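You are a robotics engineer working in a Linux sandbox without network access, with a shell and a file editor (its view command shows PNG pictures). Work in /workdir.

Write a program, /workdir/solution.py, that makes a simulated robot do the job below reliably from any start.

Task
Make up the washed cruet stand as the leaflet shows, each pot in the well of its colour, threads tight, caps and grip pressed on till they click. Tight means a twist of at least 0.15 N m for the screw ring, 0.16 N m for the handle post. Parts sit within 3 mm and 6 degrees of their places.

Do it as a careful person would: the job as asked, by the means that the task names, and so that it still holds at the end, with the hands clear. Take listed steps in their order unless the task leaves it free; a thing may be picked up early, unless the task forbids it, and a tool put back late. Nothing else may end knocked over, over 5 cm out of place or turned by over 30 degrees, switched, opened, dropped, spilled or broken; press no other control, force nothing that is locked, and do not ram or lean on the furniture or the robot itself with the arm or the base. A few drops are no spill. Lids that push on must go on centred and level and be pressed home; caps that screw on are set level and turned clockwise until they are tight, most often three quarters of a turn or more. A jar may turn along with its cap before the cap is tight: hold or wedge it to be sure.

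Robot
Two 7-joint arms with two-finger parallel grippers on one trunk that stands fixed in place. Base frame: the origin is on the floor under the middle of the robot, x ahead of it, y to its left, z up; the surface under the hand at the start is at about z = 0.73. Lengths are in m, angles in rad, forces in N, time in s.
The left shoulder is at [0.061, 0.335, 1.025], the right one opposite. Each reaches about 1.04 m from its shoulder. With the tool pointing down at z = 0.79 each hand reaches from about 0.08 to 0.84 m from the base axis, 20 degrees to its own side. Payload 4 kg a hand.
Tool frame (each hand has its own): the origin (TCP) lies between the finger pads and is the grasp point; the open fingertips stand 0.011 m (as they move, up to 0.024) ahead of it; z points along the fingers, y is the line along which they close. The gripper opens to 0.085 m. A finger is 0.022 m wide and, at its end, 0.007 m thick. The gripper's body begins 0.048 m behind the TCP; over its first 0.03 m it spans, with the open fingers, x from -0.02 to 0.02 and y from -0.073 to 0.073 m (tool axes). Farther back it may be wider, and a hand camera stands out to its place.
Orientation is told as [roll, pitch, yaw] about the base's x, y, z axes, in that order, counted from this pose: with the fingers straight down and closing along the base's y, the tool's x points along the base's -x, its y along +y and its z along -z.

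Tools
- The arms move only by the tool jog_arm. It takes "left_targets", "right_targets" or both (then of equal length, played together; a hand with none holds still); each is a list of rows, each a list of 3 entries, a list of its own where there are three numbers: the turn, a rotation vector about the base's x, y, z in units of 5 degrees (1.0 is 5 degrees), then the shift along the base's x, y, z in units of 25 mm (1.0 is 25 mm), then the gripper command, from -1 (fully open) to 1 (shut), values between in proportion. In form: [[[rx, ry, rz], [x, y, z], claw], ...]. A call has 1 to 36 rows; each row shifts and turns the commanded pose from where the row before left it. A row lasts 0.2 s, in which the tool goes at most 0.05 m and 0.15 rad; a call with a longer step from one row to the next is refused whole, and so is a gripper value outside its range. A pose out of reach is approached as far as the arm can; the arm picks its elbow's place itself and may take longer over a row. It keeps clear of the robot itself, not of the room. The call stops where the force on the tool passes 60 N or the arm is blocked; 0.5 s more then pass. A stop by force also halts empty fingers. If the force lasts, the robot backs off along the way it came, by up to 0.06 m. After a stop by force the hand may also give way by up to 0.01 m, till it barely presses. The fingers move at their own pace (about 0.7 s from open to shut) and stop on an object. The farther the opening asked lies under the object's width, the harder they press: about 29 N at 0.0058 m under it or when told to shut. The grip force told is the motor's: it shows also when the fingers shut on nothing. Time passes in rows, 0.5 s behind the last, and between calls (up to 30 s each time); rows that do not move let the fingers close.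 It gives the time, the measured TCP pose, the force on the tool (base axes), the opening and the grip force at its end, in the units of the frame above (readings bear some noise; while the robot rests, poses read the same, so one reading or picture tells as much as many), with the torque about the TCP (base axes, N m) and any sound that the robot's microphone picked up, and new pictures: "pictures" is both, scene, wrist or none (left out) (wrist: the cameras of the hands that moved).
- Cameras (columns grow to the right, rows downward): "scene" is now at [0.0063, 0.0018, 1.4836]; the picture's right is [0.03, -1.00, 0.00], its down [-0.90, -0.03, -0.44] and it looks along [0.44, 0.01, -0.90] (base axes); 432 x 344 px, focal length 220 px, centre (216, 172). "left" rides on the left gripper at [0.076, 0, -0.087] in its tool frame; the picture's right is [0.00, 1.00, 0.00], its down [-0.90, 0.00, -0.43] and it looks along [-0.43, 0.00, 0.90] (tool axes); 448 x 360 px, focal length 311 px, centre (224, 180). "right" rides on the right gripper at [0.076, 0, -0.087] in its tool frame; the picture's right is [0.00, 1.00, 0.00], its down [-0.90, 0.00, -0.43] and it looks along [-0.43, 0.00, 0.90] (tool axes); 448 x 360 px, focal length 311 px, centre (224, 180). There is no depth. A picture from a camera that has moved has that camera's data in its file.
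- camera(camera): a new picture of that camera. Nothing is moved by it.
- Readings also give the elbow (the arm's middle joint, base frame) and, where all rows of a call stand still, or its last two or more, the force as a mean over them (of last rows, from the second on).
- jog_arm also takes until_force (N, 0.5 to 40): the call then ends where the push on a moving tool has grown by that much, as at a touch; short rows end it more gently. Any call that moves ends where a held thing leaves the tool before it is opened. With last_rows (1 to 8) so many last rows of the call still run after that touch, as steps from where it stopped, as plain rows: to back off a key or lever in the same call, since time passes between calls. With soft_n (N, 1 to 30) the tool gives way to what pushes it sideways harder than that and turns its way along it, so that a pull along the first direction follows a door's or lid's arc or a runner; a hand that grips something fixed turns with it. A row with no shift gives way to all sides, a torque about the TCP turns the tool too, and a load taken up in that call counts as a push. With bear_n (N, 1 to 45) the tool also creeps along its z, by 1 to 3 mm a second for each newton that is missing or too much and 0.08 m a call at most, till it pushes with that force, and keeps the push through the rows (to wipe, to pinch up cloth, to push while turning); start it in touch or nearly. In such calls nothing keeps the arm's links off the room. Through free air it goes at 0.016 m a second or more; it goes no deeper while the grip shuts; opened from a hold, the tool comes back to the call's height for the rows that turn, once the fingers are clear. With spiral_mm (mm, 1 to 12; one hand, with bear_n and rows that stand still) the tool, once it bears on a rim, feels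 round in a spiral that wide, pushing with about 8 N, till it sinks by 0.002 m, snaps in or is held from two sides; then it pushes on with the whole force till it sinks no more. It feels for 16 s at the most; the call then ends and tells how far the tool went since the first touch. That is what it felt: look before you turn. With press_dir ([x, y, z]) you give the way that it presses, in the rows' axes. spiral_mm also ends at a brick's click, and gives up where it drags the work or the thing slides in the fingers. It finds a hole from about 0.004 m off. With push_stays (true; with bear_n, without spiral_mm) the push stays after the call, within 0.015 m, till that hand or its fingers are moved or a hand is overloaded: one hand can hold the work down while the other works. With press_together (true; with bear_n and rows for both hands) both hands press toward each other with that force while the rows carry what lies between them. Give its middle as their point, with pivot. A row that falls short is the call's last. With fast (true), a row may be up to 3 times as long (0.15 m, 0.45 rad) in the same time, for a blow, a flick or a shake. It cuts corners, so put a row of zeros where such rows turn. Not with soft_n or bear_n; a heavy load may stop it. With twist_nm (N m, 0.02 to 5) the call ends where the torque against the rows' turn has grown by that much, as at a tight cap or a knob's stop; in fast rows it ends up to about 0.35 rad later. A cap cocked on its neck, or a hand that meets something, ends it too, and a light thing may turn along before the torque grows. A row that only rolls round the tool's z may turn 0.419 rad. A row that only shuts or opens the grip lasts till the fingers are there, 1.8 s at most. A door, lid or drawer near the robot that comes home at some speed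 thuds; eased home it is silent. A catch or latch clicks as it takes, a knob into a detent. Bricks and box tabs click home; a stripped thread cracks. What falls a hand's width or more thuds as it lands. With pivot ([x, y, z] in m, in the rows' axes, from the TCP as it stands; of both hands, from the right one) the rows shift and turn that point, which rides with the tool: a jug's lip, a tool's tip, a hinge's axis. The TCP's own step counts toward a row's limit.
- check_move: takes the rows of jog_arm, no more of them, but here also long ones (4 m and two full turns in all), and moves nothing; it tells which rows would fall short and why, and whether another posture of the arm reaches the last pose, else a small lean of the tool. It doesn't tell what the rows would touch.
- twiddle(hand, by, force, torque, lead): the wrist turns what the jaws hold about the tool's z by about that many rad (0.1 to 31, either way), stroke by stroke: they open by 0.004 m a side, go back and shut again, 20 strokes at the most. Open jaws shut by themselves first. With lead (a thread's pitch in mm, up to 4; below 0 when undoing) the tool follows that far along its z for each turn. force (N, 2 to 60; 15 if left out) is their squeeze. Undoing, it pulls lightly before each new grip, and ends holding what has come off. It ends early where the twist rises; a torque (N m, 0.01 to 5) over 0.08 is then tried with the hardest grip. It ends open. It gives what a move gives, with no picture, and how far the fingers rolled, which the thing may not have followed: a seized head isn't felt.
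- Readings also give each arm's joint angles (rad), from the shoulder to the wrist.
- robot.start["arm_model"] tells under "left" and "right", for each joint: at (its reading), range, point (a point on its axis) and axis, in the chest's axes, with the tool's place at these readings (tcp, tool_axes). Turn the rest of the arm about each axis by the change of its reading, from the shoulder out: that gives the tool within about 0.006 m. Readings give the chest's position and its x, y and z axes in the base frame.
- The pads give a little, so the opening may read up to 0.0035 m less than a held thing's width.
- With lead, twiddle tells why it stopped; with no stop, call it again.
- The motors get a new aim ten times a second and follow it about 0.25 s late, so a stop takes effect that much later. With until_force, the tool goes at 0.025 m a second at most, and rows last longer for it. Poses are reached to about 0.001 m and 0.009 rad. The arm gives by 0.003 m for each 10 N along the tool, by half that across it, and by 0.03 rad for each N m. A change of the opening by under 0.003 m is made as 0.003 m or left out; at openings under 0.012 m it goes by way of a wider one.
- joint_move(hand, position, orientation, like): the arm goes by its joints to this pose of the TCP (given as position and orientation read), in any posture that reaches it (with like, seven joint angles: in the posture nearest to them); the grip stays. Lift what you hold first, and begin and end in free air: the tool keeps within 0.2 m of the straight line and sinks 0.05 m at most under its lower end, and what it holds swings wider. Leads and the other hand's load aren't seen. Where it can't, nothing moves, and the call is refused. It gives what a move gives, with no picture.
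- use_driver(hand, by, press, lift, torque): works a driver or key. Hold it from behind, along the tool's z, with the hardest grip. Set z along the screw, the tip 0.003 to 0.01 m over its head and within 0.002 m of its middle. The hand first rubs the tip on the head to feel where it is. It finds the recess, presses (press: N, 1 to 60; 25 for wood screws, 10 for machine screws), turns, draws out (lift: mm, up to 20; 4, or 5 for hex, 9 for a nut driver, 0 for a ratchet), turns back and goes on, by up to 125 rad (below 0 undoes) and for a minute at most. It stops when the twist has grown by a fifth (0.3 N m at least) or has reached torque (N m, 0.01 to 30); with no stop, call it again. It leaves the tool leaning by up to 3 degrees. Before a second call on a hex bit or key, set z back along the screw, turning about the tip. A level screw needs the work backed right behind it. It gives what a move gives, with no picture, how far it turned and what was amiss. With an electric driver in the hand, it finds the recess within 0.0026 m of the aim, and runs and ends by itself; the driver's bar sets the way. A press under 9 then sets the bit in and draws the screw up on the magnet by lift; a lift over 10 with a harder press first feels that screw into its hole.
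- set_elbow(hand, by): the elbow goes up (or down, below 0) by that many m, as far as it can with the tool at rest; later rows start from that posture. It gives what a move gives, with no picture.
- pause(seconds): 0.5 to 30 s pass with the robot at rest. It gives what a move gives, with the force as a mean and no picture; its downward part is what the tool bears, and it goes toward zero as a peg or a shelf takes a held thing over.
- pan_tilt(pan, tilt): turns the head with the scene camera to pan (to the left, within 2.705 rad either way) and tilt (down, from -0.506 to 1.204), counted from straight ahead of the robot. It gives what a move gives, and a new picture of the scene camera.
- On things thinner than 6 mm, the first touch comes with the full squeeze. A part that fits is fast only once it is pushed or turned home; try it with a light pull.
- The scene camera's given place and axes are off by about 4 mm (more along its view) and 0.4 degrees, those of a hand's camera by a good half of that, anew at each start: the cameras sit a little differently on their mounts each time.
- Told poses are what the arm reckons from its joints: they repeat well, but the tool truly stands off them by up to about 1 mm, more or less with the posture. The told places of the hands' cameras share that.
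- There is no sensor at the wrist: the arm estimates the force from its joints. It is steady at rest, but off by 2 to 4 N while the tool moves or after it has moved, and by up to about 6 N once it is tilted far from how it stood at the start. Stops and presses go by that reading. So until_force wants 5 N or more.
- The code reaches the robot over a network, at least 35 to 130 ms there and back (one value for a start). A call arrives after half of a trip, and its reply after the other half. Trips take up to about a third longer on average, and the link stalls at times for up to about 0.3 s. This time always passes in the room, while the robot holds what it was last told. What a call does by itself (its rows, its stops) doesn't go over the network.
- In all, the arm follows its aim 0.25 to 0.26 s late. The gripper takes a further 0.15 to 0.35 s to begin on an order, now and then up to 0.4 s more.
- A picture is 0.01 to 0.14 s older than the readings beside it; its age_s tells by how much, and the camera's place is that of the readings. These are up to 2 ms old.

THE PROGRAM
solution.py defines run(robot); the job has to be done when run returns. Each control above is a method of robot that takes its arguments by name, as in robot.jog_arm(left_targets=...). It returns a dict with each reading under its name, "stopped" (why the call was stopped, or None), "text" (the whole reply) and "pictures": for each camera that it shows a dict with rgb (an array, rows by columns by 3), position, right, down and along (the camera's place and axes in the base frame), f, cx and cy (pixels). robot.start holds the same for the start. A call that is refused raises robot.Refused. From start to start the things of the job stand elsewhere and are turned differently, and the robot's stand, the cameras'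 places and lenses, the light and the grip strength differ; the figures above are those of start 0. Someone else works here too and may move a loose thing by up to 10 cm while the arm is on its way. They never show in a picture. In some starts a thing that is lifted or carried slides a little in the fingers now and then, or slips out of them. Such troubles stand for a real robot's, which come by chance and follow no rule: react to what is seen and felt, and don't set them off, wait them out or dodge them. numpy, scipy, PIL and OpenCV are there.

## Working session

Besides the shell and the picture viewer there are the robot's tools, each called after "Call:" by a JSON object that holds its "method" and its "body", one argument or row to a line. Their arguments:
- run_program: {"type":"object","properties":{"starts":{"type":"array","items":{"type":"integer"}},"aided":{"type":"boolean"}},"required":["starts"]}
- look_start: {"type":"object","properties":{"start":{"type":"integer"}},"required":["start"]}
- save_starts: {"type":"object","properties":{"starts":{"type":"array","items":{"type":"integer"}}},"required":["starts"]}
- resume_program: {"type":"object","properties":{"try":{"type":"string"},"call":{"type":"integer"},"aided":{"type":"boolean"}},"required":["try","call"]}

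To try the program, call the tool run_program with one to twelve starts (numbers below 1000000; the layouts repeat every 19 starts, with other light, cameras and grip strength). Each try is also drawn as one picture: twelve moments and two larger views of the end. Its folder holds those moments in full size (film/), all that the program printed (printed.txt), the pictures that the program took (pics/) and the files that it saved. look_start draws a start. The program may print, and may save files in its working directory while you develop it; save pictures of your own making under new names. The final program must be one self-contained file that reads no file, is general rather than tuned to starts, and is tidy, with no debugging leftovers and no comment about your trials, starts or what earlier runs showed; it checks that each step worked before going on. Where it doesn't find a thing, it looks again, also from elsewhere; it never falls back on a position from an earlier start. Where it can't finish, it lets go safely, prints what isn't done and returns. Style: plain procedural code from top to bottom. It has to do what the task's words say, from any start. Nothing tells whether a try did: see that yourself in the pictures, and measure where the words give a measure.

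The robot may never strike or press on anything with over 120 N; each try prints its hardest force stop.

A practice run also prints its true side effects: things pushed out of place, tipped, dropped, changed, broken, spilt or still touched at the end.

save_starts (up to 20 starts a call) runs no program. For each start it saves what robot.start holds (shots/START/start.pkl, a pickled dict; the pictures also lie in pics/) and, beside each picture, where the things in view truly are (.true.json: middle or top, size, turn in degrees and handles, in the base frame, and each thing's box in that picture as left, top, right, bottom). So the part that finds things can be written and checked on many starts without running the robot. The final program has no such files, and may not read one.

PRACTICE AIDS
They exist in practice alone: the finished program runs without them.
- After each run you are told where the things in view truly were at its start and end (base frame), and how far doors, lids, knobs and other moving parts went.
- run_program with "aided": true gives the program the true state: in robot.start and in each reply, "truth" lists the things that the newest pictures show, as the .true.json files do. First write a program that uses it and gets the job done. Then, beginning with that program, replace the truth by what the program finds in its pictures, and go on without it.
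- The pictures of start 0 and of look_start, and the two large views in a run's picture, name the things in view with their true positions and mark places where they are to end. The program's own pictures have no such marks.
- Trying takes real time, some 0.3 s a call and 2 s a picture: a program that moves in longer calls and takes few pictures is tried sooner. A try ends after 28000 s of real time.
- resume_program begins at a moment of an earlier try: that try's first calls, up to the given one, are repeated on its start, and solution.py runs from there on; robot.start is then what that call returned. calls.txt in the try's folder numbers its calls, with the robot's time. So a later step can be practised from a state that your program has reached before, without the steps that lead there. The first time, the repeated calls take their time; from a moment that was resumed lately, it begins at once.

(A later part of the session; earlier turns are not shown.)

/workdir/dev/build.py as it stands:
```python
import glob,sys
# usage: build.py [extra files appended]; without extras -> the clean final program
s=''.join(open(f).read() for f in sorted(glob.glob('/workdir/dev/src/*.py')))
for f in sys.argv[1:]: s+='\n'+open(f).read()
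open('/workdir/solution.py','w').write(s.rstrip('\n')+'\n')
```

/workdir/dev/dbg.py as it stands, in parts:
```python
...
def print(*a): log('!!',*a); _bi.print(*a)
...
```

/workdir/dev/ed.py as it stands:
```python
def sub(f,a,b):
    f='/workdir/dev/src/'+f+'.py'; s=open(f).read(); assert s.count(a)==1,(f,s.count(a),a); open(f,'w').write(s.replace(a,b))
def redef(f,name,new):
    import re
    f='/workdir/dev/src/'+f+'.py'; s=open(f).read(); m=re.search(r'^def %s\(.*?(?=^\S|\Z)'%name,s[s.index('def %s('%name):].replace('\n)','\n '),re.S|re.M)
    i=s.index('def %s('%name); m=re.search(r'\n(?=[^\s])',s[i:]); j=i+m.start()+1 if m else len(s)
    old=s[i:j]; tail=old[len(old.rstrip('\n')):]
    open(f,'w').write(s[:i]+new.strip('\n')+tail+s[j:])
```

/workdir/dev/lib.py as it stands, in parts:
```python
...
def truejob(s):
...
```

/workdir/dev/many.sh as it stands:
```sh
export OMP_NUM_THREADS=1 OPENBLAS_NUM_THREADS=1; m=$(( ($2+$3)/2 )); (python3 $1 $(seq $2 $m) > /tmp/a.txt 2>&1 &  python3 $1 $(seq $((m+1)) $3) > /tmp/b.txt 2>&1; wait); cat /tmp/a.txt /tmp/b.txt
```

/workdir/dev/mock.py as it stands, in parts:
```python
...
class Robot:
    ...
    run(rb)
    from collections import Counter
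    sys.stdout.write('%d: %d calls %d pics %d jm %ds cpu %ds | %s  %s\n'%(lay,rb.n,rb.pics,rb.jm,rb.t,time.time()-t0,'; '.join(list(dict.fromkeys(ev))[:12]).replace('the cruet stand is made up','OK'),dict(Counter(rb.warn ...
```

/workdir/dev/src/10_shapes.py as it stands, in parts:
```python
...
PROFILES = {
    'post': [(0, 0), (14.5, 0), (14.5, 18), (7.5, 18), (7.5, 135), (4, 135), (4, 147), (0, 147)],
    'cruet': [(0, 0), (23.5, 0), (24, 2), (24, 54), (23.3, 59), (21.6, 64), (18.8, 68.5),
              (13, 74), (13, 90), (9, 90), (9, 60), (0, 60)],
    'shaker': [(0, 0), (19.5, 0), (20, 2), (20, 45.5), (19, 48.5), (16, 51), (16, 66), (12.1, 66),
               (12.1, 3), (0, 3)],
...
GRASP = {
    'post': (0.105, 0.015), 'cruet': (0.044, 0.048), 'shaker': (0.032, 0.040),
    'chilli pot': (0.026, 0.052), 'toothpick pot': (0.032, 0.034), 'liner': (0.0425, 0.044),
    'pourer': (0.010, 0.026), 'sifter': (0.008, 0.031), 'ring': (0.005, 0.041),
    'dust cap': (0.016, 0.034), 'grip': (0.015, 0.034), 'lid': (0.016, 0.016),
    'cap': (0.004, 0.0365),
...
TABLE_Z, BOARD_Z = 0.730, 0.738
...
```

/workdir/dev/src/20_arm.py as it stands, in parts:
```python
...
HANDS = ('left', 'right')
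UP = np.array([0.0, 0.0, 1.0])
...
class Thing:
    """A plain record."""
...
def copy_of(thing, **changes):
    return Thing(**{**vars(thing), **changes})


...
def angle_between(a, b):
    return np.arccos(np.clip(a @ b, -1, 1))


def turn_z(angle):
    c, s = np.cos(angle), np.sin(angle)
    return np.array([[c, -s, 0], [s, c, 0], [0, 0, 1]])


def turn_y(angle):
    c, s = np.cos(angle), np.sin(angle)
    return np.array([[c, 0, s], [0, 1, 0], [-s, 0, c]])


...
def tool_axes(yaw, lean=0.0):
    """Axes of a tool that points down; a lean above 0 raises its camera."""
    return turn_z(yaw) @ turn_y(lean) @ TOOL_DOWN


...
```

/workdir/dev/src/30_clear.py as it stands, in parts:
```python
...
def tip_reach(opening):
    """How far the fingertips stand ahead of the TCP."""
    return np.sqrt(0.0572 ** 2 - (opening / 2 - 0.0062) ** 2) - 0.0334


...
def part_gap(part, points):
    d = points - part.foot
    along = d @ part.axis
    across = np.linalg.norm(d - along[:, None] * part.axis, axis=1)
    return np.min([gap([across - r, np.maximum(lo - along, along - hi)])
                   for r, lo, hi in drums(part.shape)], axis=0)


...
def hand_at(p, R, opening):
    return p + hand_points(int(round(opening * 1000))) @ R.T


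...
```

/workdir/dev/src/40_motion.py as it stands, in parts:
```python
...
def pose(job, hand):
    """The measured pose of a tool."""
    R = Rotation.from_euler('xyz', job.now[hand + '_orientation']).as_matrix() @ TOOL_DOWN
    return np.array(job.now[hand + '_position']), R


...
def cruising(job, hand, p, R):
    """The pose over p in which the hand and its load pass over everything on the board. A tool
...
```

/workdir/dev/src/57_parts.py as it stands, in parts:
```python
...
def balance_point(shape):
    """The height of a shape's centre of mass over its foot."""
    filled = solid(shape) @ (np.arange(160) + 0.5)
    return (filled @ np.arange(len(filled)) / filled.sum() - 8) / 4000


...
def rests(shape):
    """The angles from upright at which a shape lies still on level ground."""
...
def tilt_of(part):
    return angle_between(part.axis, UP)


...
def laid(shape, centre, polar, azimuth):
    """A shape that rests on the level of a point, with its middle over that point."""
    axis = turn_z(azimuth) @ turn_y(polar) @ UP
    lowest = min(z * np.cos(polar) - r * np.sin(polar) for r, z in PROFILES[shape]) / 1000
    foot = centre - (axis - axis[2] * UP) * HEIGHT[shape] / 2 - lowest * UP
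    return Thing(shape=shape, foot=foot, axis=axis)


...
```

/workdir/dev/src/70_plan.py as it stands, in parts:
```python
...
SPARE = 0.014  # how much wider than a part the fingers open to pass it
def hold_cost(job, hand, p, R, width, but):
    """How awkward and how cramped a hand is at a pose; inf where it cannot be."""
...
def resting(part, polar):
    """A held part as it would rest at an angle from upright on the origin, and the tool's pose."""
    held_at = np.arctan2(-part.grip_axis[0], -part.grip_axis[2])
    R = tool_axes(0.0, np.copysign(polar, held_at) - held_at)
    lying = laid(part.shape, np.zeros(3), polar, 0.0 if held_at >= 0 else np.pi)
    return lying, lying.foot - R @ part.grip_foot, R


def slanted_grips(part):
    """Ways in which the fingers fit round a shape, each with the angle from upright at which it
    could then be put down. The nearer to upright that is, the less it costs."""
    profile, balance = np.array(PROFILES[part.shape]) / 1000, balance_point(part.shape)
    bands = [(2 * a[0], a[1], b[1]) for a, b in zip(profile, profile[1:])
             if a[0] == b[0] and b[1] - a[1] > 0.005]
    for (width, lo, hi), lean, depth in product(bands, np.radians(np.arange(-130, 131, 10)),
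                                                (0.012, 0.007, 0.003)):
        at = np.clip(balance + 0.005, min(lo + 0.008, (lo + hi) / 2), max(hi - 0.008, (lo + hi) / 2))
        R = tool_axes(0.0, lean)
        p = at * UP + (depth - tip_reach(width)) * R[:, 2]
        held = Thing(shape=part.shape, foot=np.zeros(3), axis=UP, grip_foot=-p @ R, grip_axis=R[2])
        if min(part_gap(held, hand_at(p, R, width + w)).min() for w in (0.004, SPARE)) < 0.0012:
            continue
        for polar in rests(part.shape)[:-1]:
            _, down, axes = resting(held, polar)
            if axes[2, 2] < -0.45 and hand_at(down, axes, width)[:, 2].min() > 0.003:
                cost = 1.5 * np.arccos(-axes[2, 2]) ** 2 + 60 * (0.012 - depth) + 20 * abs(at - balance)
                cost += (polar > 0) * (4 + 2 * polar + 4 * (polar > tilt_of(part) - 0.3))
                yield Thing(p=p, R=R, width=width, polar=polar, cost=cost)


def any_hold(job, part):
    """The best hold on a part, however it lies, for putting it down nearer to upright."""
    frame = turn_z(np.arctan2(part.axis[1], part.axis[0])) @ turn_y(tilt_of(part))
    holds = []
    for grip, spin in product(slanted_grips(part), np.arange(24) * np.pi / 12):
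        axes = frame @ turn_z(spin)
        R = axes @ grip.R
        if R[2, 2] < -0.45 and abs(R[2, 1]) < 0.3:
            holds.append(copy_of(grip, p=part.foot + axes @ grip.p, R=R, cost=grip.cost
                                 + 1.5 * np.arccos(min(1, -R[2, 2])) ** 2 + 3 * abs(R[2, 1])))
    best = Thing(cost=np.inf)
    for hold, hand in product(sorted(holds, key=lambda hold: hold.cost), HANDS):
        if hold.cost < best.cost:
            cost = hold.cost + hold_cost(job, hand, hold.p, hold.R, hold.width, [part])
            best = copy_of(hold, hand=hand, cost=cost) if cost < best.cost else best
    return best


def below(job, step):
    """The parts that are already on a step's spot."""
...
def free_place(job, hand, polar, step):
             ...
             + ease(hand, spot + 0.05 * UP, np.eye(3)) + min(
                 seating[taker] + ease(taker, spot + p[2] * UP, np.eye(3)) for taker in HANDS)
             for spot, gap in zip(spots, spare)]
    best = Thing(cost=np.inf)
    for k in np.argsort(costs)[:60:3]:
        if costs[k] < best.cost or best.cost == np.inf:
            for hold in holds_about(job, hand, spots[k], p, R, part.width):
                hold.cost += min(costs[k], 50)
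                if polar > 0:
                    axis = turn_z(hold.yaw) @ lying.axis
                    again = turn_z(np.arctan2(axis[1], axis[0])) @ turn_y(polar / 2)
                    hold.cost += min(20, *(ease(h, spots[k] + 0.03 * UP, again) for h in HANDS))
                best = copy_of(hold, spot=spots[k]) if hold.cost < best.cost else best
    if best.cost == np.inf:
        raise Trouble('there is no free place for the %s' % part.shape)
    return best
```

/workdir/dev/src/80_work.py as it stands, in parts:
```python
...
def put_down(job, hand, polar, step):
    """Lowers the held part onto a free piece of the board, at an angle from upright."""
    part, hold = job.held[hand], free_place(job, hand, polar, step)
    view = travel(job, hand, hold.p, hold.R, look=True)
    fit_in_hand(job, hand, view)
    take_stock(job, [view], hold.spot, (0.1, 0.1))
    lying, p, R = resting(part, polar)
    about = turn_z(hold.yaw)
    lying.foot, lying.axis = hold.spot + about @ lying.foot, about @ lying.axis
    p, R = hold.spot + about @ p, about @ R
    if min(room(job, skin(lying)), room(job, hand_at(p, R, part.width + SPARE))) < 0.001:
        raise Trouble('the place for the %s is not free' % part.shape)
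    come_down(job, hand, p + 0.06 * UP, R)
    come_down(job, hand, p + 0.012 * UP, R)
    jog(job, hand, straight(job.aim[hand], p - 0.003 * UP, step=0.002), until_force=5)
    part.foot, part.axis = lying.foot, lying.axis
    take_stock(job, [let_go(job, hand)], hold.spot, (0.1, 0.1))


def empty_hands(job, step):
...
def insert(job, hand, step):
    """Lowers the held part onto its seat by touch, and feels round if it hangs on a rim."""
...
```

```bash
cd /workdir && python3 - <<'E'
import sys; sys.path.insert(0,'dev')
from ed import *
redef('70_plan','slanted_grips','''def rights_itself(shape, polar):
    """Whether a shape that is let go at an angle from upright surely settles on its foot."""
    base = max(r for r, z in PROFILES[shape] if z == 0) / 1000
    return polar == 0 or polar < np.arctan2(base, balance_point(shape)) - 0.35


@lru_cache(maxsize=None)
def slanted_grips(shape):
    """Ways in which the fingers fit round a shape, each with an angle from upright at which it
    could then be put down."""
    profile, balance, grips = np.array(PROFILES[shape]) / 1000, balance_point(shape), []
    bands = [(2 * a[0], a[1], b[1]) for a, b in zip(profile, profile[1:])
             if a[0] == b[0] and b[1] > a[1]]
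    polars = [polar for polar in (0.25, 0.5, 0.7) if rights_itself(shape, polar)] + rests(shape)[:-1]
    for (width, lo, hi), lean, depth, aside in product(
            bands, np.radians(np.arange(-170, 171, 10)), (0.012, 0.007, 0.003), (0, -0.007, 0.007)):
        inset, R = min(0.008, (hi - lo) / 2), tool_axes(0.0, lean)
        at = np.clip(balance + 0.005, lo + inset, hi - inset)
        p = at * UP + R @ [aside, 0, depth - tip_reach(width)]
        held = Thing(shape=shape, foot=np.zeros(3), axis=UP, grip_foot=-p @ R, grip_axis=R[2])
        if min(part_gap(held, hand_at(p, R, width + w)).min() for w in (0.004, SPARE)) < 0.0012:
            continue
        cost = 60 * (0.012 - depth) + 20 * abs(at - balance) + 100 * abs(aside) + (hi - lo < 0.005)
        for polar in polars:
            _, down, axes = resting(held, polar)
            if axes[2, 2] < -0.45 and hand_at(down, axes, width)[:, 2].min() > 0.003:
                grips.append(Thing(p=p, R=R, width=width, polar=polar, cost=cost + 2 * polar
                                   + 1.5 * np.arccos(min(1, -axes[2, 2])) ** 2))
    return grips
''')
redef('70_plan','any_hold','''def any_hold(job, part):
    """The best hold on a part, however it lies, for putting it down nearer to upright."""
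    tilt, holds = tilt_of(part), []
    frame = turn_z(np.arctan2(part.axis[1], part.axis[0])) @ turn_y(tilt)
    for axes in [frame @ turn_z(spin) for spin in np.arange(24) * np.pi / 12]:
        for grip in slanted_grips(part.shape):
            R, cost = axes @ grip.R, grip.cost
            if R[2, 2] < -0.45 and abs(R[2, 1]) < 0.3:
                if not rights_itself(part.shape, grip.polar):
                    cost += 8 if grip.polar > tilt - 0.3 else 4
                holds.append(copy_of(grip, p=part.foot + axes @ grip.p, R=R, cost=cost + 3 * abs(R[2, 1])
                                     + 1.5 * np.arccos(min(1, -R[2, 2])) ** 2))
    best = Thing(cost=np.inf)
    for hold, hand in product(sorted(holds, key=lambda hold: hold.cost), HANDS):
        if hold.cost < best.cost:
            cost = hold.cost + hold_cost(job, hand, hold.p, hold.R, hold.width, [part])
            best = copy_of(hold, hand=hand, cost=cost) if cost < best.cost else best
    return best
''')
sub('70_plan','''                if polar > 0:
''','''                if not rights_itself(part.shape, polar):
''')
sub('80_work','''    part.foot, part.axis = lying.foot, lying.axis
''','''    part.foot, part.axis = lying.foot, lying.axis
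    if rights_itself(part.shape, polar):
        part.foot, part.axis = np.r_[lying.foot[:2], BOARD_Z], UP
''')
E
cat > dev/t_rest.py <<'E'
from mock import *
rb=Robot(8); job=truejob(8); job.aim={h:pose(job,h) for h in HANDS}; job.whim=0; job.dice=np.random.default_rng(0)
for sh in list(GRASP)[1:]:
    t0=time.time(); n=len(slanted_grips(sh)); out=[]
    for pol in rests(sh)[1:]:
        r=[]
        for az in np.arange(6)*np.pi/3+.2:
            p=laid(sh,np.array([.45,.25,BOARD_Z]),pol,az); p.step=None; job.parts=[p]; h=any_hold(job,p)
            r.append('x' if h.cost==np.inf else '%d/%d'%(np.degrees(h.polar),np.degrees(np.arccos(min(1,-h.R[2,2])))))
        out.append('%d: %s'%(np.degrees(pol),' '.join(r)))
    print(sh,n,'%.0fs'%(time.time()-t0),' | '.join(out))
E
python3 dev/t_rest.py
```

```text
cruet 432 1s 90: 0/40 0/40 0/30 0/30 0/50 0/40 | 180: 90/49 90/49 90/49 90/50 90/50 90/50
shaker 588 2s 90: 14/40 14/40 14/30 14/30 14/20 14/40 | 180: 90/49 90/49 90/49 90/50 90/50 90/50
chilli pot 624 1s 90: 14/40 14/40 28/10 28/20 28/20 14/40 | 180: 90/49 90/49 90/49 90/50 90/50 90/50
toothpick pot 351 1s 90: 0/40 0/40 0/30 0/30 0/50 0/40 | 180: 90/49 90/49 90/49 90/50 90/50 90/50
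liner 448 1s 90: 14/40 14/40 14/30 14/30 14/20 14/40 | 180: 90/49 90/49 90/49 90/50 90/50 90/50
pourer 427 2s 62: 14/22 14/22 14/2 14/22 14/22 14/22 | 90: 14/40 14/40 14/30 14/30 0/50 14/40 | 123: 14/53 14/53 90/3 14/53 62/23 14/53 | 180: 123/40 123/40 123/39 123/39 123/40 123/40
sifter 550 3s 63: 14/33 14/33 28/3 28/13 28/13 14/33 | 90: 28/30 28/30 28/30 28/30 28/30 28/30 | 180: x x x x x x
ring 635 2s 90: 28/30 28/30 40/0 28/20 28/20 28/30 | 180: 90/49 90/49 90/49 90/50 90/50 90/50
dust cap 402 1s 90: 14/20 14/20 14/20 14/20 14/20 14/20 | 180: 90/40 90/40 90/39 90/39 90/40 90/40
grip 667 1s 71: 0/31 0/31 0/31 0/21 0/21 0/31 | 90: 0/40 0/40 0/40 0/30 0/50 0/40 | 135: 71/35 71/25 90/5 71/25 71/25 71/35 | 180: 135/19 135/19 135/19 135/20 135/20 135/20
lid 824 1s 133: 40/43 40/43 40/43 40/33 40/53 40/43 | 180: 133/9 133/9 133/9 133/10 133/10 133/10
cap 435 2s 90: 40/40 40/40 40/0 40/20 40/20 40/40 | 180: 90/49 90/49 90/49 90/50 90/50 90/50
```

```bash
cd /workdir && python3 - <<'E'
import sys; sys.path.insert(0,'dev')
from ed import *
redef('70_plan','slanted_grips','''@lru_cache(maxsize=None)
def slanted_grips(shape):
    """Ways in which the fingers fit round a shape, each with an angle from upright at which it
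    could then be put down. The pads reach past its axis by a depth, and may be off to a side."""
    profile, balance, grips = np.array(PROFILES[shape]) / 1000, balance_point(shape), []
    bands = [(2 * a[0], a[1], b[1]) for a, b in zip(profile, profile[1:])
             if a[0] == b[0] and b[1] > a[1]]
    polars = [polar for polar in (0.25, 0.5, 0.7) if rights_itself(shape, polar)]
    pads = [*product((0.012, 0.007, 0.003), (0, -0.007, 0.007)), (0.001, -0.009), (0.001, 0.009)]
    for (width, lo, hi), lean, (depth, aside) in product(bands, np.arange(-17, 18) / 5.73, pads):
        inset, R = min(0.008, (hi - lo) / 2), tool_axes(0.0, lean)
        at = np.clip(balance + 0.005, lo + inset, hi - inset)
        p = at * UP + R @ [aside, 0, depth - tip_reach(width)]
        held = Thing(shape=shape, foot=np.zeros(3), axis=UP, grip_foot=-p @ R, grip_axis=R[2])
        if min(part_gap(held, hand_at(p, R, width + w)).min() for w in (0.004, SPARE)) < 0.0012:
            continue
        cost = np.interp(depth, [0.001, 0.003, 0.012], [3.0, 0.55, 0.0]) + 100 * abs(aside)
        cost += 20 * abs(at - balance) + (hi - lo < 0.005)
        for polar in polars + rests(shape)[:-1]:
            _, down, axes = resting(held, polar)
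            if axes[2, 2] < -0.45 and hand_at(down, axes, width)[:, 2].min() > 0.003:
                grips.append(Thing(p=p, R=R, width=width, polar=polar,
                                   cost=cost + 2 * polar + (polar > 0) + lean_cost(axes)))
    return grips
''')
s=open('dev/src/70_plan.py').read()
s=s.replace('@lru_cache(maxsize=None)\n@lru_cache(maxsize=None)\n','''def lean_cost(R):
    return 1.5 * angle_between(R[:, 2], -UP) ** 2 + 3 * abs(R[2, 1])


@lru_cache(maxsize=None)
''')
s=s.replace('''                holds.append(copy_of(grip, p=part.foot + axes @ grip.p, R=R, cost=cost + 3 * abs(R[2, 1])
                                     + 1.5 * np.arccos(min(1, -R[2, 2])) ** 2))
''','''                holds.append(copy_of(grip, p=part.foot + axes @ grip.p, R=R,
                                     cost=cost + lean_cost(R)))
''').replace('cost += 8 if grip.polar > tilt - 0.3 else 4','cost += 7 if grip.polar > tilt - 0.3 else 3')
s=s.replace('np.arange(-17, 18) / 5.73, pads)','leans, pads)').replace('''    pads = [*product(''','''    leans = np.radians(np.arange(-170, 171, 10))
    pads = [*product(''')
open('dev/src/70_plan.py','w').write(s)
E
python3 dev/t_rest.py; FLAT=0 bash dev/many.sh dev/mock.py 19 66 > /tmp/many.txt; grep -v "OK  {}" /tmp/many.txt | sed -E 's/[lr] [a-z ]+ (0|[1-4]?[0-9])->0 tool [0-9]+ cost [0-9.]+; //g' | cut -c1-520; grep -c "OK  {}" /tmp/many.txt
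```

```text
cruet 549 1s 90: 0/40 0/40 0/30 0/30 0/50 0/40 | 180: 90/49 90/49 90/49 90/50 90/50 90/50
shaker 761 1s 90: 0/40 0/40 0/30 0/30 0/50 0/40 | 180: 90/49 90/49 90/49 90/50 90/50 90/50
chilli pot 766 1s 90: 0/40 0/40 0/40 0/30 0/50 0/40 | 180: 90/49 90/49 90/49 90/50 90/50 90/50
toothpick pot 457 1s 90: 0/40 0/40 0/30 0/30 0/50 0/40 | 180: 90/49 90/49 90/49 90/50 90/50 90/50
liner 553 1s 90: 0/40 0/40 0/40 0/30 0/50 0/40 | 180: 90/49 90/49 90/49 90/50 90/50 90/50
pourer 638 2s 62: 0/32 0/32 0/22 0/22 0/22 0/32 | 90: 0/50 0/50 14/30 0/50 0/50 0/50 | 123: 14/53 14/53 90/3 14/53 62/23 14/53 | 180: 123/40 123/40 123/39 123/39 123/40 123/40
sifter 753 4s 63: 0/43 0/43 28/3 0/43 0/43 0/43 | 90: 0/40 0/40 28/30 28/30 28/30 0/40 | 180: 90/59 90/59 90/60 90/60 90/60 90/60
ring 802 4s 90: 28/30 28/30 40/0 28/20 28/20 28/30 | 180: 90/49 90/49 90/49 90/50 90/50 90/50
dust cap 499 1s 90: 0/40 0/40 0/40 0/30 0/50 0/40 | 180: 90/40 90/40 90/39 90/39 90/40 90/40
grip 881 3s 71: 0/31 0/31 0/31 0/21 0/21 0/31 | 90: 0/40 0/40 0/40 0/30 0/50 0/40 | 135: 71/35 71/25 90/5 71/25 71/25 71/35 | 180: 135/19 135/19 135/19 135/20 135/20 135/20
lid 1118 2s 133: 40/43 40/43 40/43 40/33 40/53 40/43 | 180: 133/9 133/9 133/9 133/10 133/10 133/10
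cap 582 3s 90: 40/40 40/40 40/0 40/20 40/20 40/40 | 180: 90/49 90/49 90/49 90/50 90/50 90/50
21: 504 calls 154 pics 17 jm 1348s cpu 19s | b[0.56 0.09] far 0.652; r shaker 179->90 tool 40 cost 9.5; r shaker 90->0 tool 40 cost 2.1; l liner 179->90 tool 40 cost 9.1; l liner 90->0 tool 40 cost 2.1; l lid 133->40 tool 45 cost 7.1; OK  {'load 0.001 move<travel cruet': 1}
37: 534 calls 165 pics 20 jm 1400s cpu 18s | b[0.54 0.11] far 0.629; l cruet 90->90 tool 9 cost 11.4; l cruet 90->0 tool 30 cost 2.5; r shaker 179->90 tool 40 cost 9.5; r shaker 90->0 tool 40 cost 2.2; l chilli pot 179->90 tool 40 cost 9.2; r chilli pot 90->0 tool 40 cost 2.3; l dust cap 91->0 tool 41 cost 3.1; r cap 11->0 tool 11 cost 0.7  {}
40: 408 calls 124 pics 8 jm 1098s cpu 15s | b[0.55 0.11] far 0.642; l pourer 179->123 tool 40 cost 9.6; l pourer 123->62 tool 43 cost 7.9; r pourer 62->0 tool 32 cost 1.5; OK  {'load 0.001 move<travel cruet': 1}
41: 527 calls 161 pics 18 jm 1413s cpu 29s | b[0.6  0.14] far 0.644; l cruet 91->0 tool 31 cost 2.7; r toothpick pot 89->0 tool 29 cost 2.7; l pourer 90->0 tool 50 cost 2.5; l sifter 179->90 tool 60 cost 13.3; r sifter 90->0 tool 40 cost 3.4; l dust cap 90->0 tool 50 cost 3.1; l lid 20->0 tool 10 cost 0.8  {}
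47: 517 calls 166 pics 12 jm 1389s cpu 22s | b[0.55 0.13] far 0.605; r shaker 179->90 tool 50 cost 9.2; r shaker 90->0 tool 30 cost 2.6; r grip 179->135 tool 19 cost 9.6; l grip 135->71 tool 45 cost 8.0; r grip 71->0 tool 21 cost 1.5; l lid 22->0 tool 2 cost 0.8  {}
59: 434 calls 133 pics 10 jm 1164s cpu 13s | b[0.52 0.15] far 0.585; l pourer 62->0 tool 22 cost 1.7; r ring 90->28 tool 30 cost 3.1; l cap 90->28 tool 30 cost 3.5; OK  {'load 0.001 move<travel cruet': 1}
66: 510 calls 166 pics 11 jm 1340s cpu 27s | b[0.59 0.11] far 0.609; l cruet 90->0 tool 40 cost 2.4; l pourer 179->123 tool 20 cost 9.7; l pourer 123->62 tool 23 cost 7.9; r pourer 62->0 tool 22 cost 1.6; r cap 0->0 tool 0 cost 0.6  {}
41
```

```bash
cd /workdir && python3 - <<'E'
s=open('dev/mock.py').read()
s=s.replace("    from collections import Counter\n","    from collections import Counter\n    ev=[e for e in ev if 'not done' in e or 'trouble' in e]+ev[-1:]+ev[:-1]\n")
open('dev/mock.py','w').write(s)
E
python3 dev/build.py dev/dbg.py && python3 -c "import ast;ast.parse(open('solution.py').read())"
```

```text
(no output)
```

Call:
{"method": "run_program", "body": {
  "starts": [57,58,61,68],
  "aided": true
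}}

```text
start 57: the program ran to its end; ended at 1360 s after 469 calls; force stops 0; side effects: none; picture: runs/021_start57/film.png
truly, at the start (base frame, m): cruet tray middle [0.47, -0.01, 0.755], turned -90.0 degrees; brown cruet middle [0.326, 0.097, 0.783], turned -77.0 degrees; pourer middle [0.51, 0.257, 0.754], turned -16.0 degrees; green cruet middle [0.368, 0.298, 0.783], turned -173.0 degrees; white shaker middle [0.667, -0.353, 0.75], turned 86.0 degrees; sifter middle [0.347, -0.209, 0.745], turned -110.0 degrees; blue shaker middle [0.301, -0.309, 0.771], turned -134.0 degrees; sifter middle [0.632, -0.412, 0.742], turned -39.0 degrees; red chilli pot middle [0.514, 0.44, 0.76], turned 0.0 degrees; steel liner middle [0.539, 0.197, 0.764], turned 94.0 degrees; red lid middle [0.349, 0.461, 0.749], turned -16.0 degrees; yellow toothpick pot middle [0.366, -0.312, 0.768], turned -85.0 degrees; dust cap middle [0.598, 0.395, 0.757], turned 85.0 degrees; dust cap middle [0.283, 0.398, 0.757], turned -118.0 degrees; screw ring middle [0.283, -0.231, 0.748], turned 131.0 degrees; screw ring middle [0.474, -0.444, 0.748], turned 18.0 degrees
truly, at the end (base frame, m): cruet tray middle [0.471, -0.011, 0.755], turned -91.0 degrees; brown cruet middle [0.513, 0.074, 0.801], turned -77.0 degrees; green cruet middle [0.509, -0.097, 0.801], turned -173.0 degrees; white shaker middle [0.433, 0.099, 0.789], turned 121.0 degrees; blue shaker middle [0.432, 0.028, 0.789], turned -62.0 degrees; red chilli pot middle [0.429, -0.114, 0.778], turned -20.0 degrees; steel liner middle [0.429, -0.114, 0.787], turned 94.0 degrees; red lid middle [0.429, -0.113, 0.82], turned 83.0 degrees; yellow toothpick pot middle [0.429, -0.04, 0.786], turned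 -85.0 degrees; dust cap middle [0.509, -0.097, 0.855], turned 84.0 degrees; dust cap middle [0.513, 0.074, 0.855], turned -119.0 degrees; screw ring middle [0.432, 0.028, 0.823], turned 167.0 degrees; screw ring middle [0.433, 0.099, 0.823], turned 55.0 degrees; yellow cap middle [0.429, -0.04, 0.814], turned 81.0 degrees; handle post middle [0.511, -0.012, 0.83], turned -87.0 degrees; wooden grip middle [0.511, -0.012, 0.91], turned -150.0 degrees
trouble: the shaker needs another hold
trouble: the shaker is not where it was taken to be
trouble: the sifter is not where it was taken to be
the cruet stand is made up

start 58: the program ran to its end; ended at 1331 s after 444 calls; force stops 0; side effects: none; picture: runs/021_start58/film.png
truly, at the start (base frame, m): cruet tray middle [0.624, -0.025, 0.755], turned -75.0 degrees; brown cruet middle [0.502, 0.272, 0.783], turned 67.0 degrees; pourer middle [0.609, 0.237, 0.754], turned 95.0 degrees; green cruet middle [0.671, 0.231, 0.783], turned 119.0 degrees; pourer middle [0.395, 0.252, 0.754], turned -178.0 degrees; white shaker middle [0.425, -0.125, 0.771], turned -114.0 degrees; sifter middle [0.382, -0.239, 0.745], turned 167.0 degrees; blue shaker middle [0.391, -0.368, 0.771], turned -162.0 degrees; sifter middle [0.481, -0.24, 0.745], turned 12.0 degrees; red chilli pot middle [0.722, 0.393, 0.76], turned -171.0 degrees; steel liner middle [0.674, 0.306, 0.764], turned 113.0 degrees; red lid middle [0.495, 0.445, 0.752], turned 33.0 degrees; yellow toothpick pot middle [0.635, -0.464, 0.768], turned -39.0 degrees; dust cap middle [0.615, 0.437, 0.757], turned -90.0 degrees; dust cap middle [0.416, 0.081, 0.757], turned 43.0 degrees; screw ring middle [0.649, -0.29, 0.748], turned 51.0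 degrees
truly, at the end (base frame, m): cruet tray middle [0.625, -0.024, 0.755], turned -75.0 degrees; brown cruet middle [0.643, 0.069, 0.801], turned 67.0 degrees; green cruet middle [0.686, -0.096, 0.801], turned 117.0 degrees; white shaker middle [0.559, 0.071, 0.789], turned -29.0 degrees; blue shaker middle [0.577, 0.003, 0.789], turned -48.0 degrees; red chilli pot middle [0.614, -0.134, 0.778], turned 100.0 degrees; red lid middle [0.614, -0.134, 0.82], turned 30.0 degrees; yellow toothpick pot middle [0.594, -0.064, 0.786], turned -39.0 degrees; dust cap middle [0.643, 0.069, 0.855], turned -90.0 degrees; dust cap middle [0.686, -0.096, 0.855], turned 43.0 degrees; screw ring middle [0.577, 0.003, 0.823], turned 131.0 degrees; screw ring middle [0.559, 0.071, 0.823], turned 62.0 degrees; yellow cap middle [0.594, -0.064, 0.814], turned 138.0 degrees; handle post middle [0.664, -0.014, 0.83], turned -87.0 degrees; wooden grip middle [0.664, -0.014, 0.91], turned -105.0 degrees
the cruet stand is made up

start 61: the program ran to its end; ended at 1260 s after 442 calls; force stops 0; side effects: none; picture: runs/021_start61/film.png
truly, at the start (base frame, m): cruet tray middle [0.437, 0.164, 0.755], turned 94.0 degrees; brown cruet middle [0.484, 0.571, 0.783], turned -9.0 degrees; green cruet middle [0.504, 0.479, 0.783], turned -119.0 degrees; pourer middle [0.571, 0.283, 0.754], turned 129.0 degrees; white shaker middle [0.624, -0.249, 0.75], turned 86.0 degrees; sifter middle [0.434, -0.028, 0.745], turned 82.0 degrees; blue shaker middle [0.327, -0.082, 0.771], turned -165.0 degrees; sifter middle [0.296, -0.274, 0.745], turned -135.0 degrees; red chilli pot middle [0.43, 0.373, 0.76], turned 129.0 degrees; steel liner middle [0.279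, 0.299, 0.764], turned 159.0 degrees; red lid middle [0.268, 0.516, 0.752], turned 25.0 degrees; yellow toothpick pot middle [0.539, -0.358, 0.747], turned 180.0 degrees; dust cap middle [0.281, 0.227, 0.757], turned 28.0 degrees; dust cap middle [0.358, 0.589, 0.757], turned 67.0 degrees; screw ring middle [0.263, 0.138, 0.748], turned 155.0 degrees; screw ring middle [0.42, -0.193, 0.748], turned -147.0 degrees
truly, at the end (base frame, m): cruet tray middle [0.438, 0.165, 0.755], turned 94.0 degrees; brown cruet middle [0.405, 0.078, 0.801], turned -9.0 degrees; green cruet middle [0.393, 0.247, 0.801], turned -118.0 degrees; white shaker middle [0.486, 0.061, 0.789], turned -139.0 degrees; sifter middle [0.481, 0.129, 0.822], turned 132.0 degrees; blue shaker middle [0.481, 0.13, 0.789], turned -113.0 degrees; red chilli pot middle [0.471, 0.272, 0.778], turned 129.0 degrees; steel liner middle [0.471, 0.272, 0.787], turned 163.0 degrees; red lid middle [0.471, 0.273, 0.82], turned 6.0 degrees; yellow toothpick pot middle [0.476, 0.198, 0.786], turned -73.0 degrees; dust cap middle [0.393, 0.247, 0.855], turned 28.0 degrees; dust cap middle [0.405, 0.078, 0.855], turned 18.0 degrees; screw ring middle [0.481, 0.13, 0.823], turned 173.0 degrees; screw ring middle [0.486, 0.061, 0.823], turned -103.0 degrees; handle post middle [0.398, 0.162, 0.83], turned -78.0 degrees; wooden grip middle [0.398, 0.162, 0.91], turned -4.0 degrees
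the cruet stand is made up

start 68: the program ran to its end; ended at 1441 s after 493 calls; force stops 0; side effects: none; picture: runs/021_start68/film.png
truly, at the start (base frame, m): cruet tray middle [0.62, -0.01, 0.755], turned -90.0 degrees; brown cruet middle [0.475, 0.05, 0.783], turned 53.0 degrees; pourer middle [0.772, 0.32, 0.754], turned 80.0 degrees; green cruet middle [0.631, 0.522, 0.753], turned 179.0 degrees; white shaker middle [0.69, -0.455, 0.771], turned 128.0 degrees; sifter middle [0.677, -0.265, 0.745], turned -172.0 degrees; blue shaker middle [0.458, -0.106, 0.771], turned 48.0 degrees; sifter middle [0.635, -0.361, 0.745], turned 21.0 degrees; red chilli pot middle [0.734, 0.403, 0.76], turned 151.0 degrees; steel liner middle [0.741, 0.217, 0.764], turned 76.0 degrees; red lid middle [0.691, 0.305, 0.752], turned 39.0 degrees; yellow toothpick pot middle [0.766, -0.084, 0.768], turned -137.0 degrees; dust cap middle [0.575, 0.216, 0.757], turned 37.0 degrees; dust cap middle [0.756, 0.083, 0.757], turned -78.0 degrees; screw ring middle [0.479, -0.24, 0.748], turned 116.0 degrees; screw ring middle [0.619, -0.479, 0.745], turned 171.0 degrees
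truly, at the end (base frame, m): cruet tray middle [0.621, -0.009, 0.755], turned -90.0 degrees; brown cruet middle [0.663, 0.075, 0.801], turned 54.0 degrees; green cruet middle [0.661, -0.094, 0.801], turned 53.0 degrees; white shaker middle [0.582, 0.1, 0.789], turned -111.0 degrees; blue shaker middle [0.581, 0.03, 0.789], turned 77.0 degrees; red chilli pot middle [0.581, -0.113, 0.778], turned 91.0 degrees; steel liner middle [0.582, -0.114, 0.787], turned 46.0 degrees; red lid middle [0.581, -0.114, 0.82], turned -1.0 degrees; yellow toothpick pot middle [0.582, -0.039, 0.786], turned -104.0 degrees; dust cap middle [0.663, 0.075, 0.855], turned 37.0 degrees; dust cap middle [0.661, -0.094, 0.855], turned -79.0 degrees; screw ring middle [0.581, 0.03, 0.823], turned 163.0 degrees; screw ring middle [0.582, 0.1, 0.823], turned -114.0 degrees; yellow cap middle [0.582, -0.039, 0.814], turned -156.0 degrees; handle post middle [0.661, -0.01, 0.83], turned -90.0 degrees; wooden grip middle [0.661, -0.01, 0.91], turned 31.0 degrees
trouble: the pourer needs another hold
the cruet stand is made up
```

View /workdir/runs/021_start68/film.png

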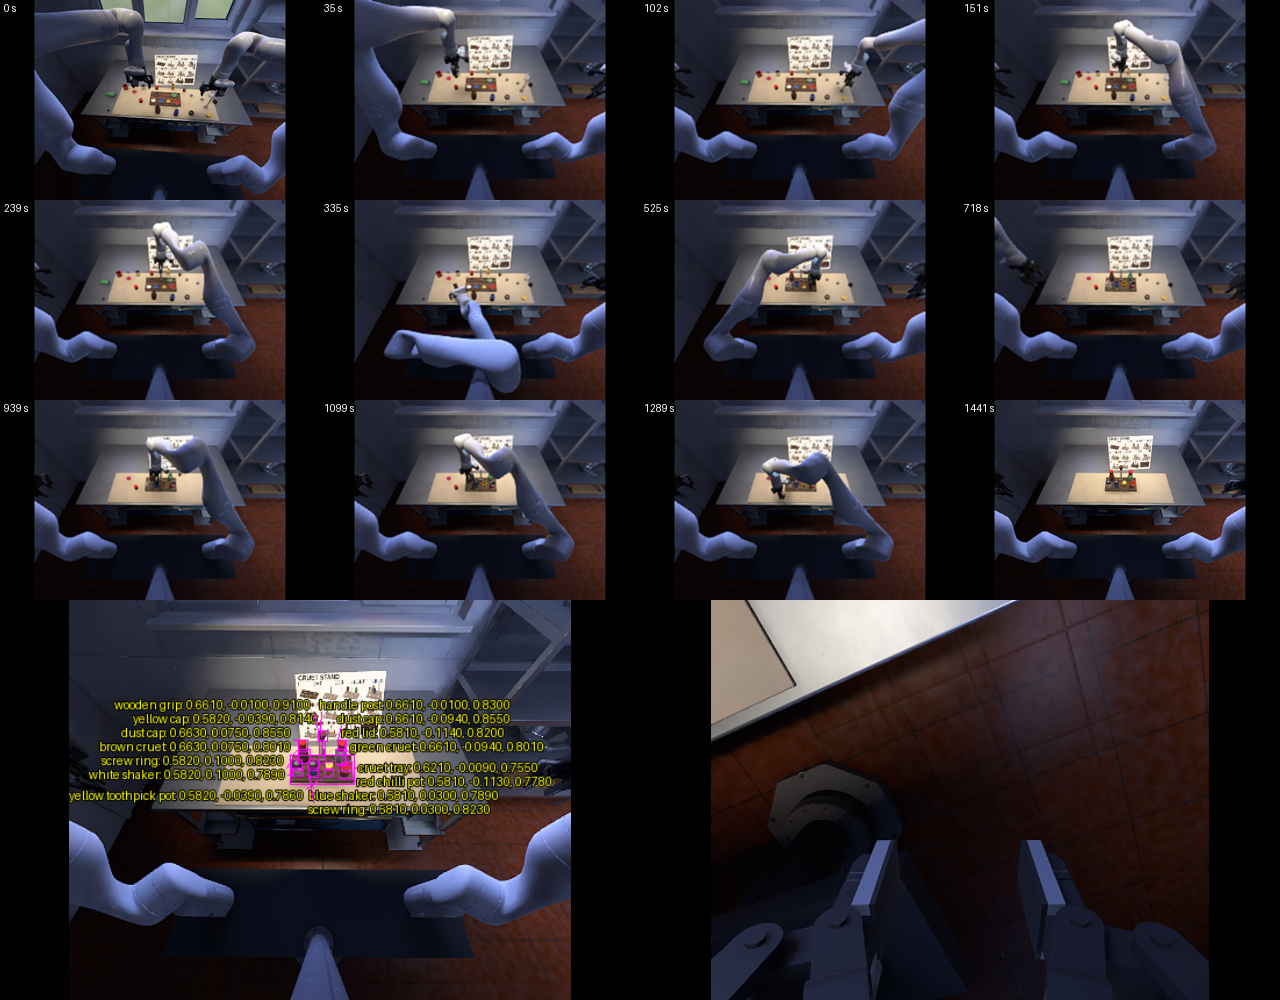

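```bash
cd /workdir; cat dev/rel.py; python3 dev/rel.py 021; for s in 57 58 61 68; do echo == $s; grep -E "^!!|take_stock: gone|REFUSED|out of reach|leant|touch_top:" runs/021_start$s/out.txt | cut -c1-200 | head -30; done
```

```text
from lib import *
import sys,glob
for d in sorted(g for a in sys.argv[1:] for g in glob.glob(f'runs/{a}*')):
    P=pics(d[5:]); tray=None; out=[]
    for e in P:
        T=e['truth'] or []
        if e['who'] not in('line_up','view_of','let_go'): continue
        s=[]
        for t in T:
            if t['name']=='handle post' and t['centre'][2]>.82: s.append('post %d z%.1f'%(t['yaw'],t['centre'][2]*1000))
            if 'shaker' in t['name'] and t['centre'][2]>.785:
                for u in T:
                    if u['name']=='screw ring' and np.hypot(*(np.array(u['centre'])-t['centre'])[:2])<.005: s.append('%s %d rel %d z%.1f'%(t['name'][0],t['yaw'],(u['yaw']-t['yaw'])%360,u['centre'][2]*1000))
        if s and (not out or out[-1][1]!=s): out.append((e['n'],s))
    print(d); [print('  ',o) for o in out[:14]]
runs/021_start57
   (113, ['post -87 z830.0'])
   (287, ['b -122 rel 243 z933.0'])
   (330, ['b -62 rel 229 z823.0'])
   (392, ['w 121 rel 294 z823.0', 'b -62 rel 229 z823.0'])
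   (460, ['w 121 rel 294 z823.0', 'b -62 rel 229 z823.0', 'post -87 z830.0'])
runs/021_start58
   (263, ['b -112 rel 193 z932.0'])
   (306, ['b -48 rel 179 z823.0'])
   (323, ['w -94 rel 105 z934.0', 'b -48 rel 179 z823.0'])
   (365, ['w -29 rel 91 z823.0', 'b -48 rel 179 z823.0'])
   (370, ['b -48 rel 179 z823.0'])
   (377, ['w -29 rel 91 z823.0', 'b -48 rel 179 z823.0'])
runs/021_start61
   (271, ['b -164 rel 299 z933.0'])
   (313, ['b -113 rel 286 z823.0'])
   (318, ['w 164 rel 49 z934.0', 'b -113 rel 286 z823.0'])
   (360, ['w -139 rel 36 z823.0', 'b -113 rel 286 z823.0'])
   (365, ['b -113 rel 286 z823.0'])
   (372, ['w -139 rel 36 z823.0', 'b -113 rel 286 z823.0'])
runs/021_start68
   (75, ['post -90 z830.0'])
   (309, ['b 18 rel 98 z935.0'])
   (352, ['b 78 rel 85 z823.0'])
   (353, ['b 78 rel 85 z823.0', 'post -90 z830.0'])
   (369, ['w -172 rel 10 z934.0', 'b 78 rel 85 z823.0'])
   (412, ['w -111 rel 356 z823.0', 'b 77 rel 86 z823.0'])
   (429, ['b 77 rel 86 z823.0'])
   (436, ['w -111 rel 356 z823.0', 'b 77 rel 86 z823.0'])
   (463, ['w -111 rel 357 z823.0', 'b 77 rel 86 z823.0'])
   (485, ['w -111 rel 357 z823.0', 'b 77 rel 86 z823.0', 'post -90 z830.0'])
== 57
 touch_top: post 0.2 
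 take_stock: gone [] changed ['blue shaker [332.5 -356.5 737.5] sh 0.63 sc 3.5 tilt 0.0/5.0 est-true [-4.5 7.5 -2.5] yaw -125.0 by [31.6 -46.8 -0.6]'] 1.7s
!! trouble: the shaker needs another hold
 take_stock: gone [] changed ['blue shaker [350.4 -378.4 737.8] sh 0.48 sc 2.1 tilt 0.0/0.0 est-true [0.4 -1.4 -0.2] yaw -112.0 by [18.0 -21.9 0.6]'] 1.1s
!! trouble: the shaker is not where it was taken to be
 take_stock: gone ['sifter'] changed ['blue shaker [350.1 -377.8 737.6] sh 0.70 sc 5.3 tilt 0.0/0.0 est-true [0.1 -0.8 -0.4] yaw -112.0 by False'] 3.4s
 take_stock: gone [] changed ['steel sifter [286.9 -266.9 749.7] sh 0.41 sc 0.7 tilt 66.0/0.0 est-true [-67.0 -57.9 7.8] yaw -110.0 by [-67.4 99.2 11.9]'] 1.2s
 take_stock: gone ['sifter'] changed [] 1.6s
   REFUSED joint_move it found no way there; nothing moved
 take_stock: gone ['sifter'] changed [] 2.0s
 take_stock: gone ['sifter'] changed [] 1.2s
 take_stock: gone ['sifter'] changed [] 0.1s
 take_stock: gone ['sifter'] changed [] 0.6s
 take_stock: gone ['sifter'] changed [] 0.6s
!! trouble: the sifter is not where it was taken to be
 take_stock: gone [] changed ['steel sifter [627.9 -412.9 732.7] sh 0.47 sc 0.9 tilt 38.9/42.0 est-true [0.6 -0.6 -3.4] yaw -39.0 by False'] 2.8s
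 touch_top: ring 0.9 
 touch_top: ring 0.7 
 touch_top: ring 0.8 
 touch_top: ring 1.1 
 touch_top: ring 0.8 
 touch_top: ring 0.8 
!! the cruet stand is made up
== 58
 touch_top: post 0.7 
 touch_top: ring 1.2 
 touch_top: ring 1.1 
 touch_top: ring 1.2 
 touch_top: ring 1.3 
 touch_top: ring 1.2 
 touch_top: ring 1.1 
!! the cruet stand is made up
== 61
 touch_top: post -0.7 
   REFUSED joint_move it found no way there; nothing moved
 take_stock: gone ['pourer', 'pourer'] changed [] 2.1s
 touch_top: ring -0.1 
 touch_top: ring 0.1 
 touch_top: ring 0.1 
 touch_top: ring 0.0 
 touch_top: ring -0.1 
 touch_top: ring -0.1 
!! the cruet stand is made up
== 68
 touch_top: post 0.7 
 take_stock: gone ['cruet', 'sifter', 'sifter', 'grip'] changed [] 7.1s
   #88 335s let_go  l n4 p[0.4689 0.1859 0.8521] o[-0.007 1.074 -2.62] F[-0.7 1.3 -1.5] M[0.06 -0.2 -0.23] w58.0 q[1.7 1.2 1.1 2.3 0.8 0.1 -2.4] {'pictures': 'wrist'} ["left hand out of reach, approac
 take_stock: gone ['ring'] changed [] 0.5s
!! trouble: the pourer needs another hold
 take_stock: gone ['sifter', 'cap'] changed [] 0.9s
 touch_top: ring 1.0 
 touch_top: ring 1.0 
 touch_top: ring 1.1 
 touch_top: ring 1.2 
 touch_top: ring 1.1 
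 touch_top: ring 1.0 
!! the cruet stand is made up
```

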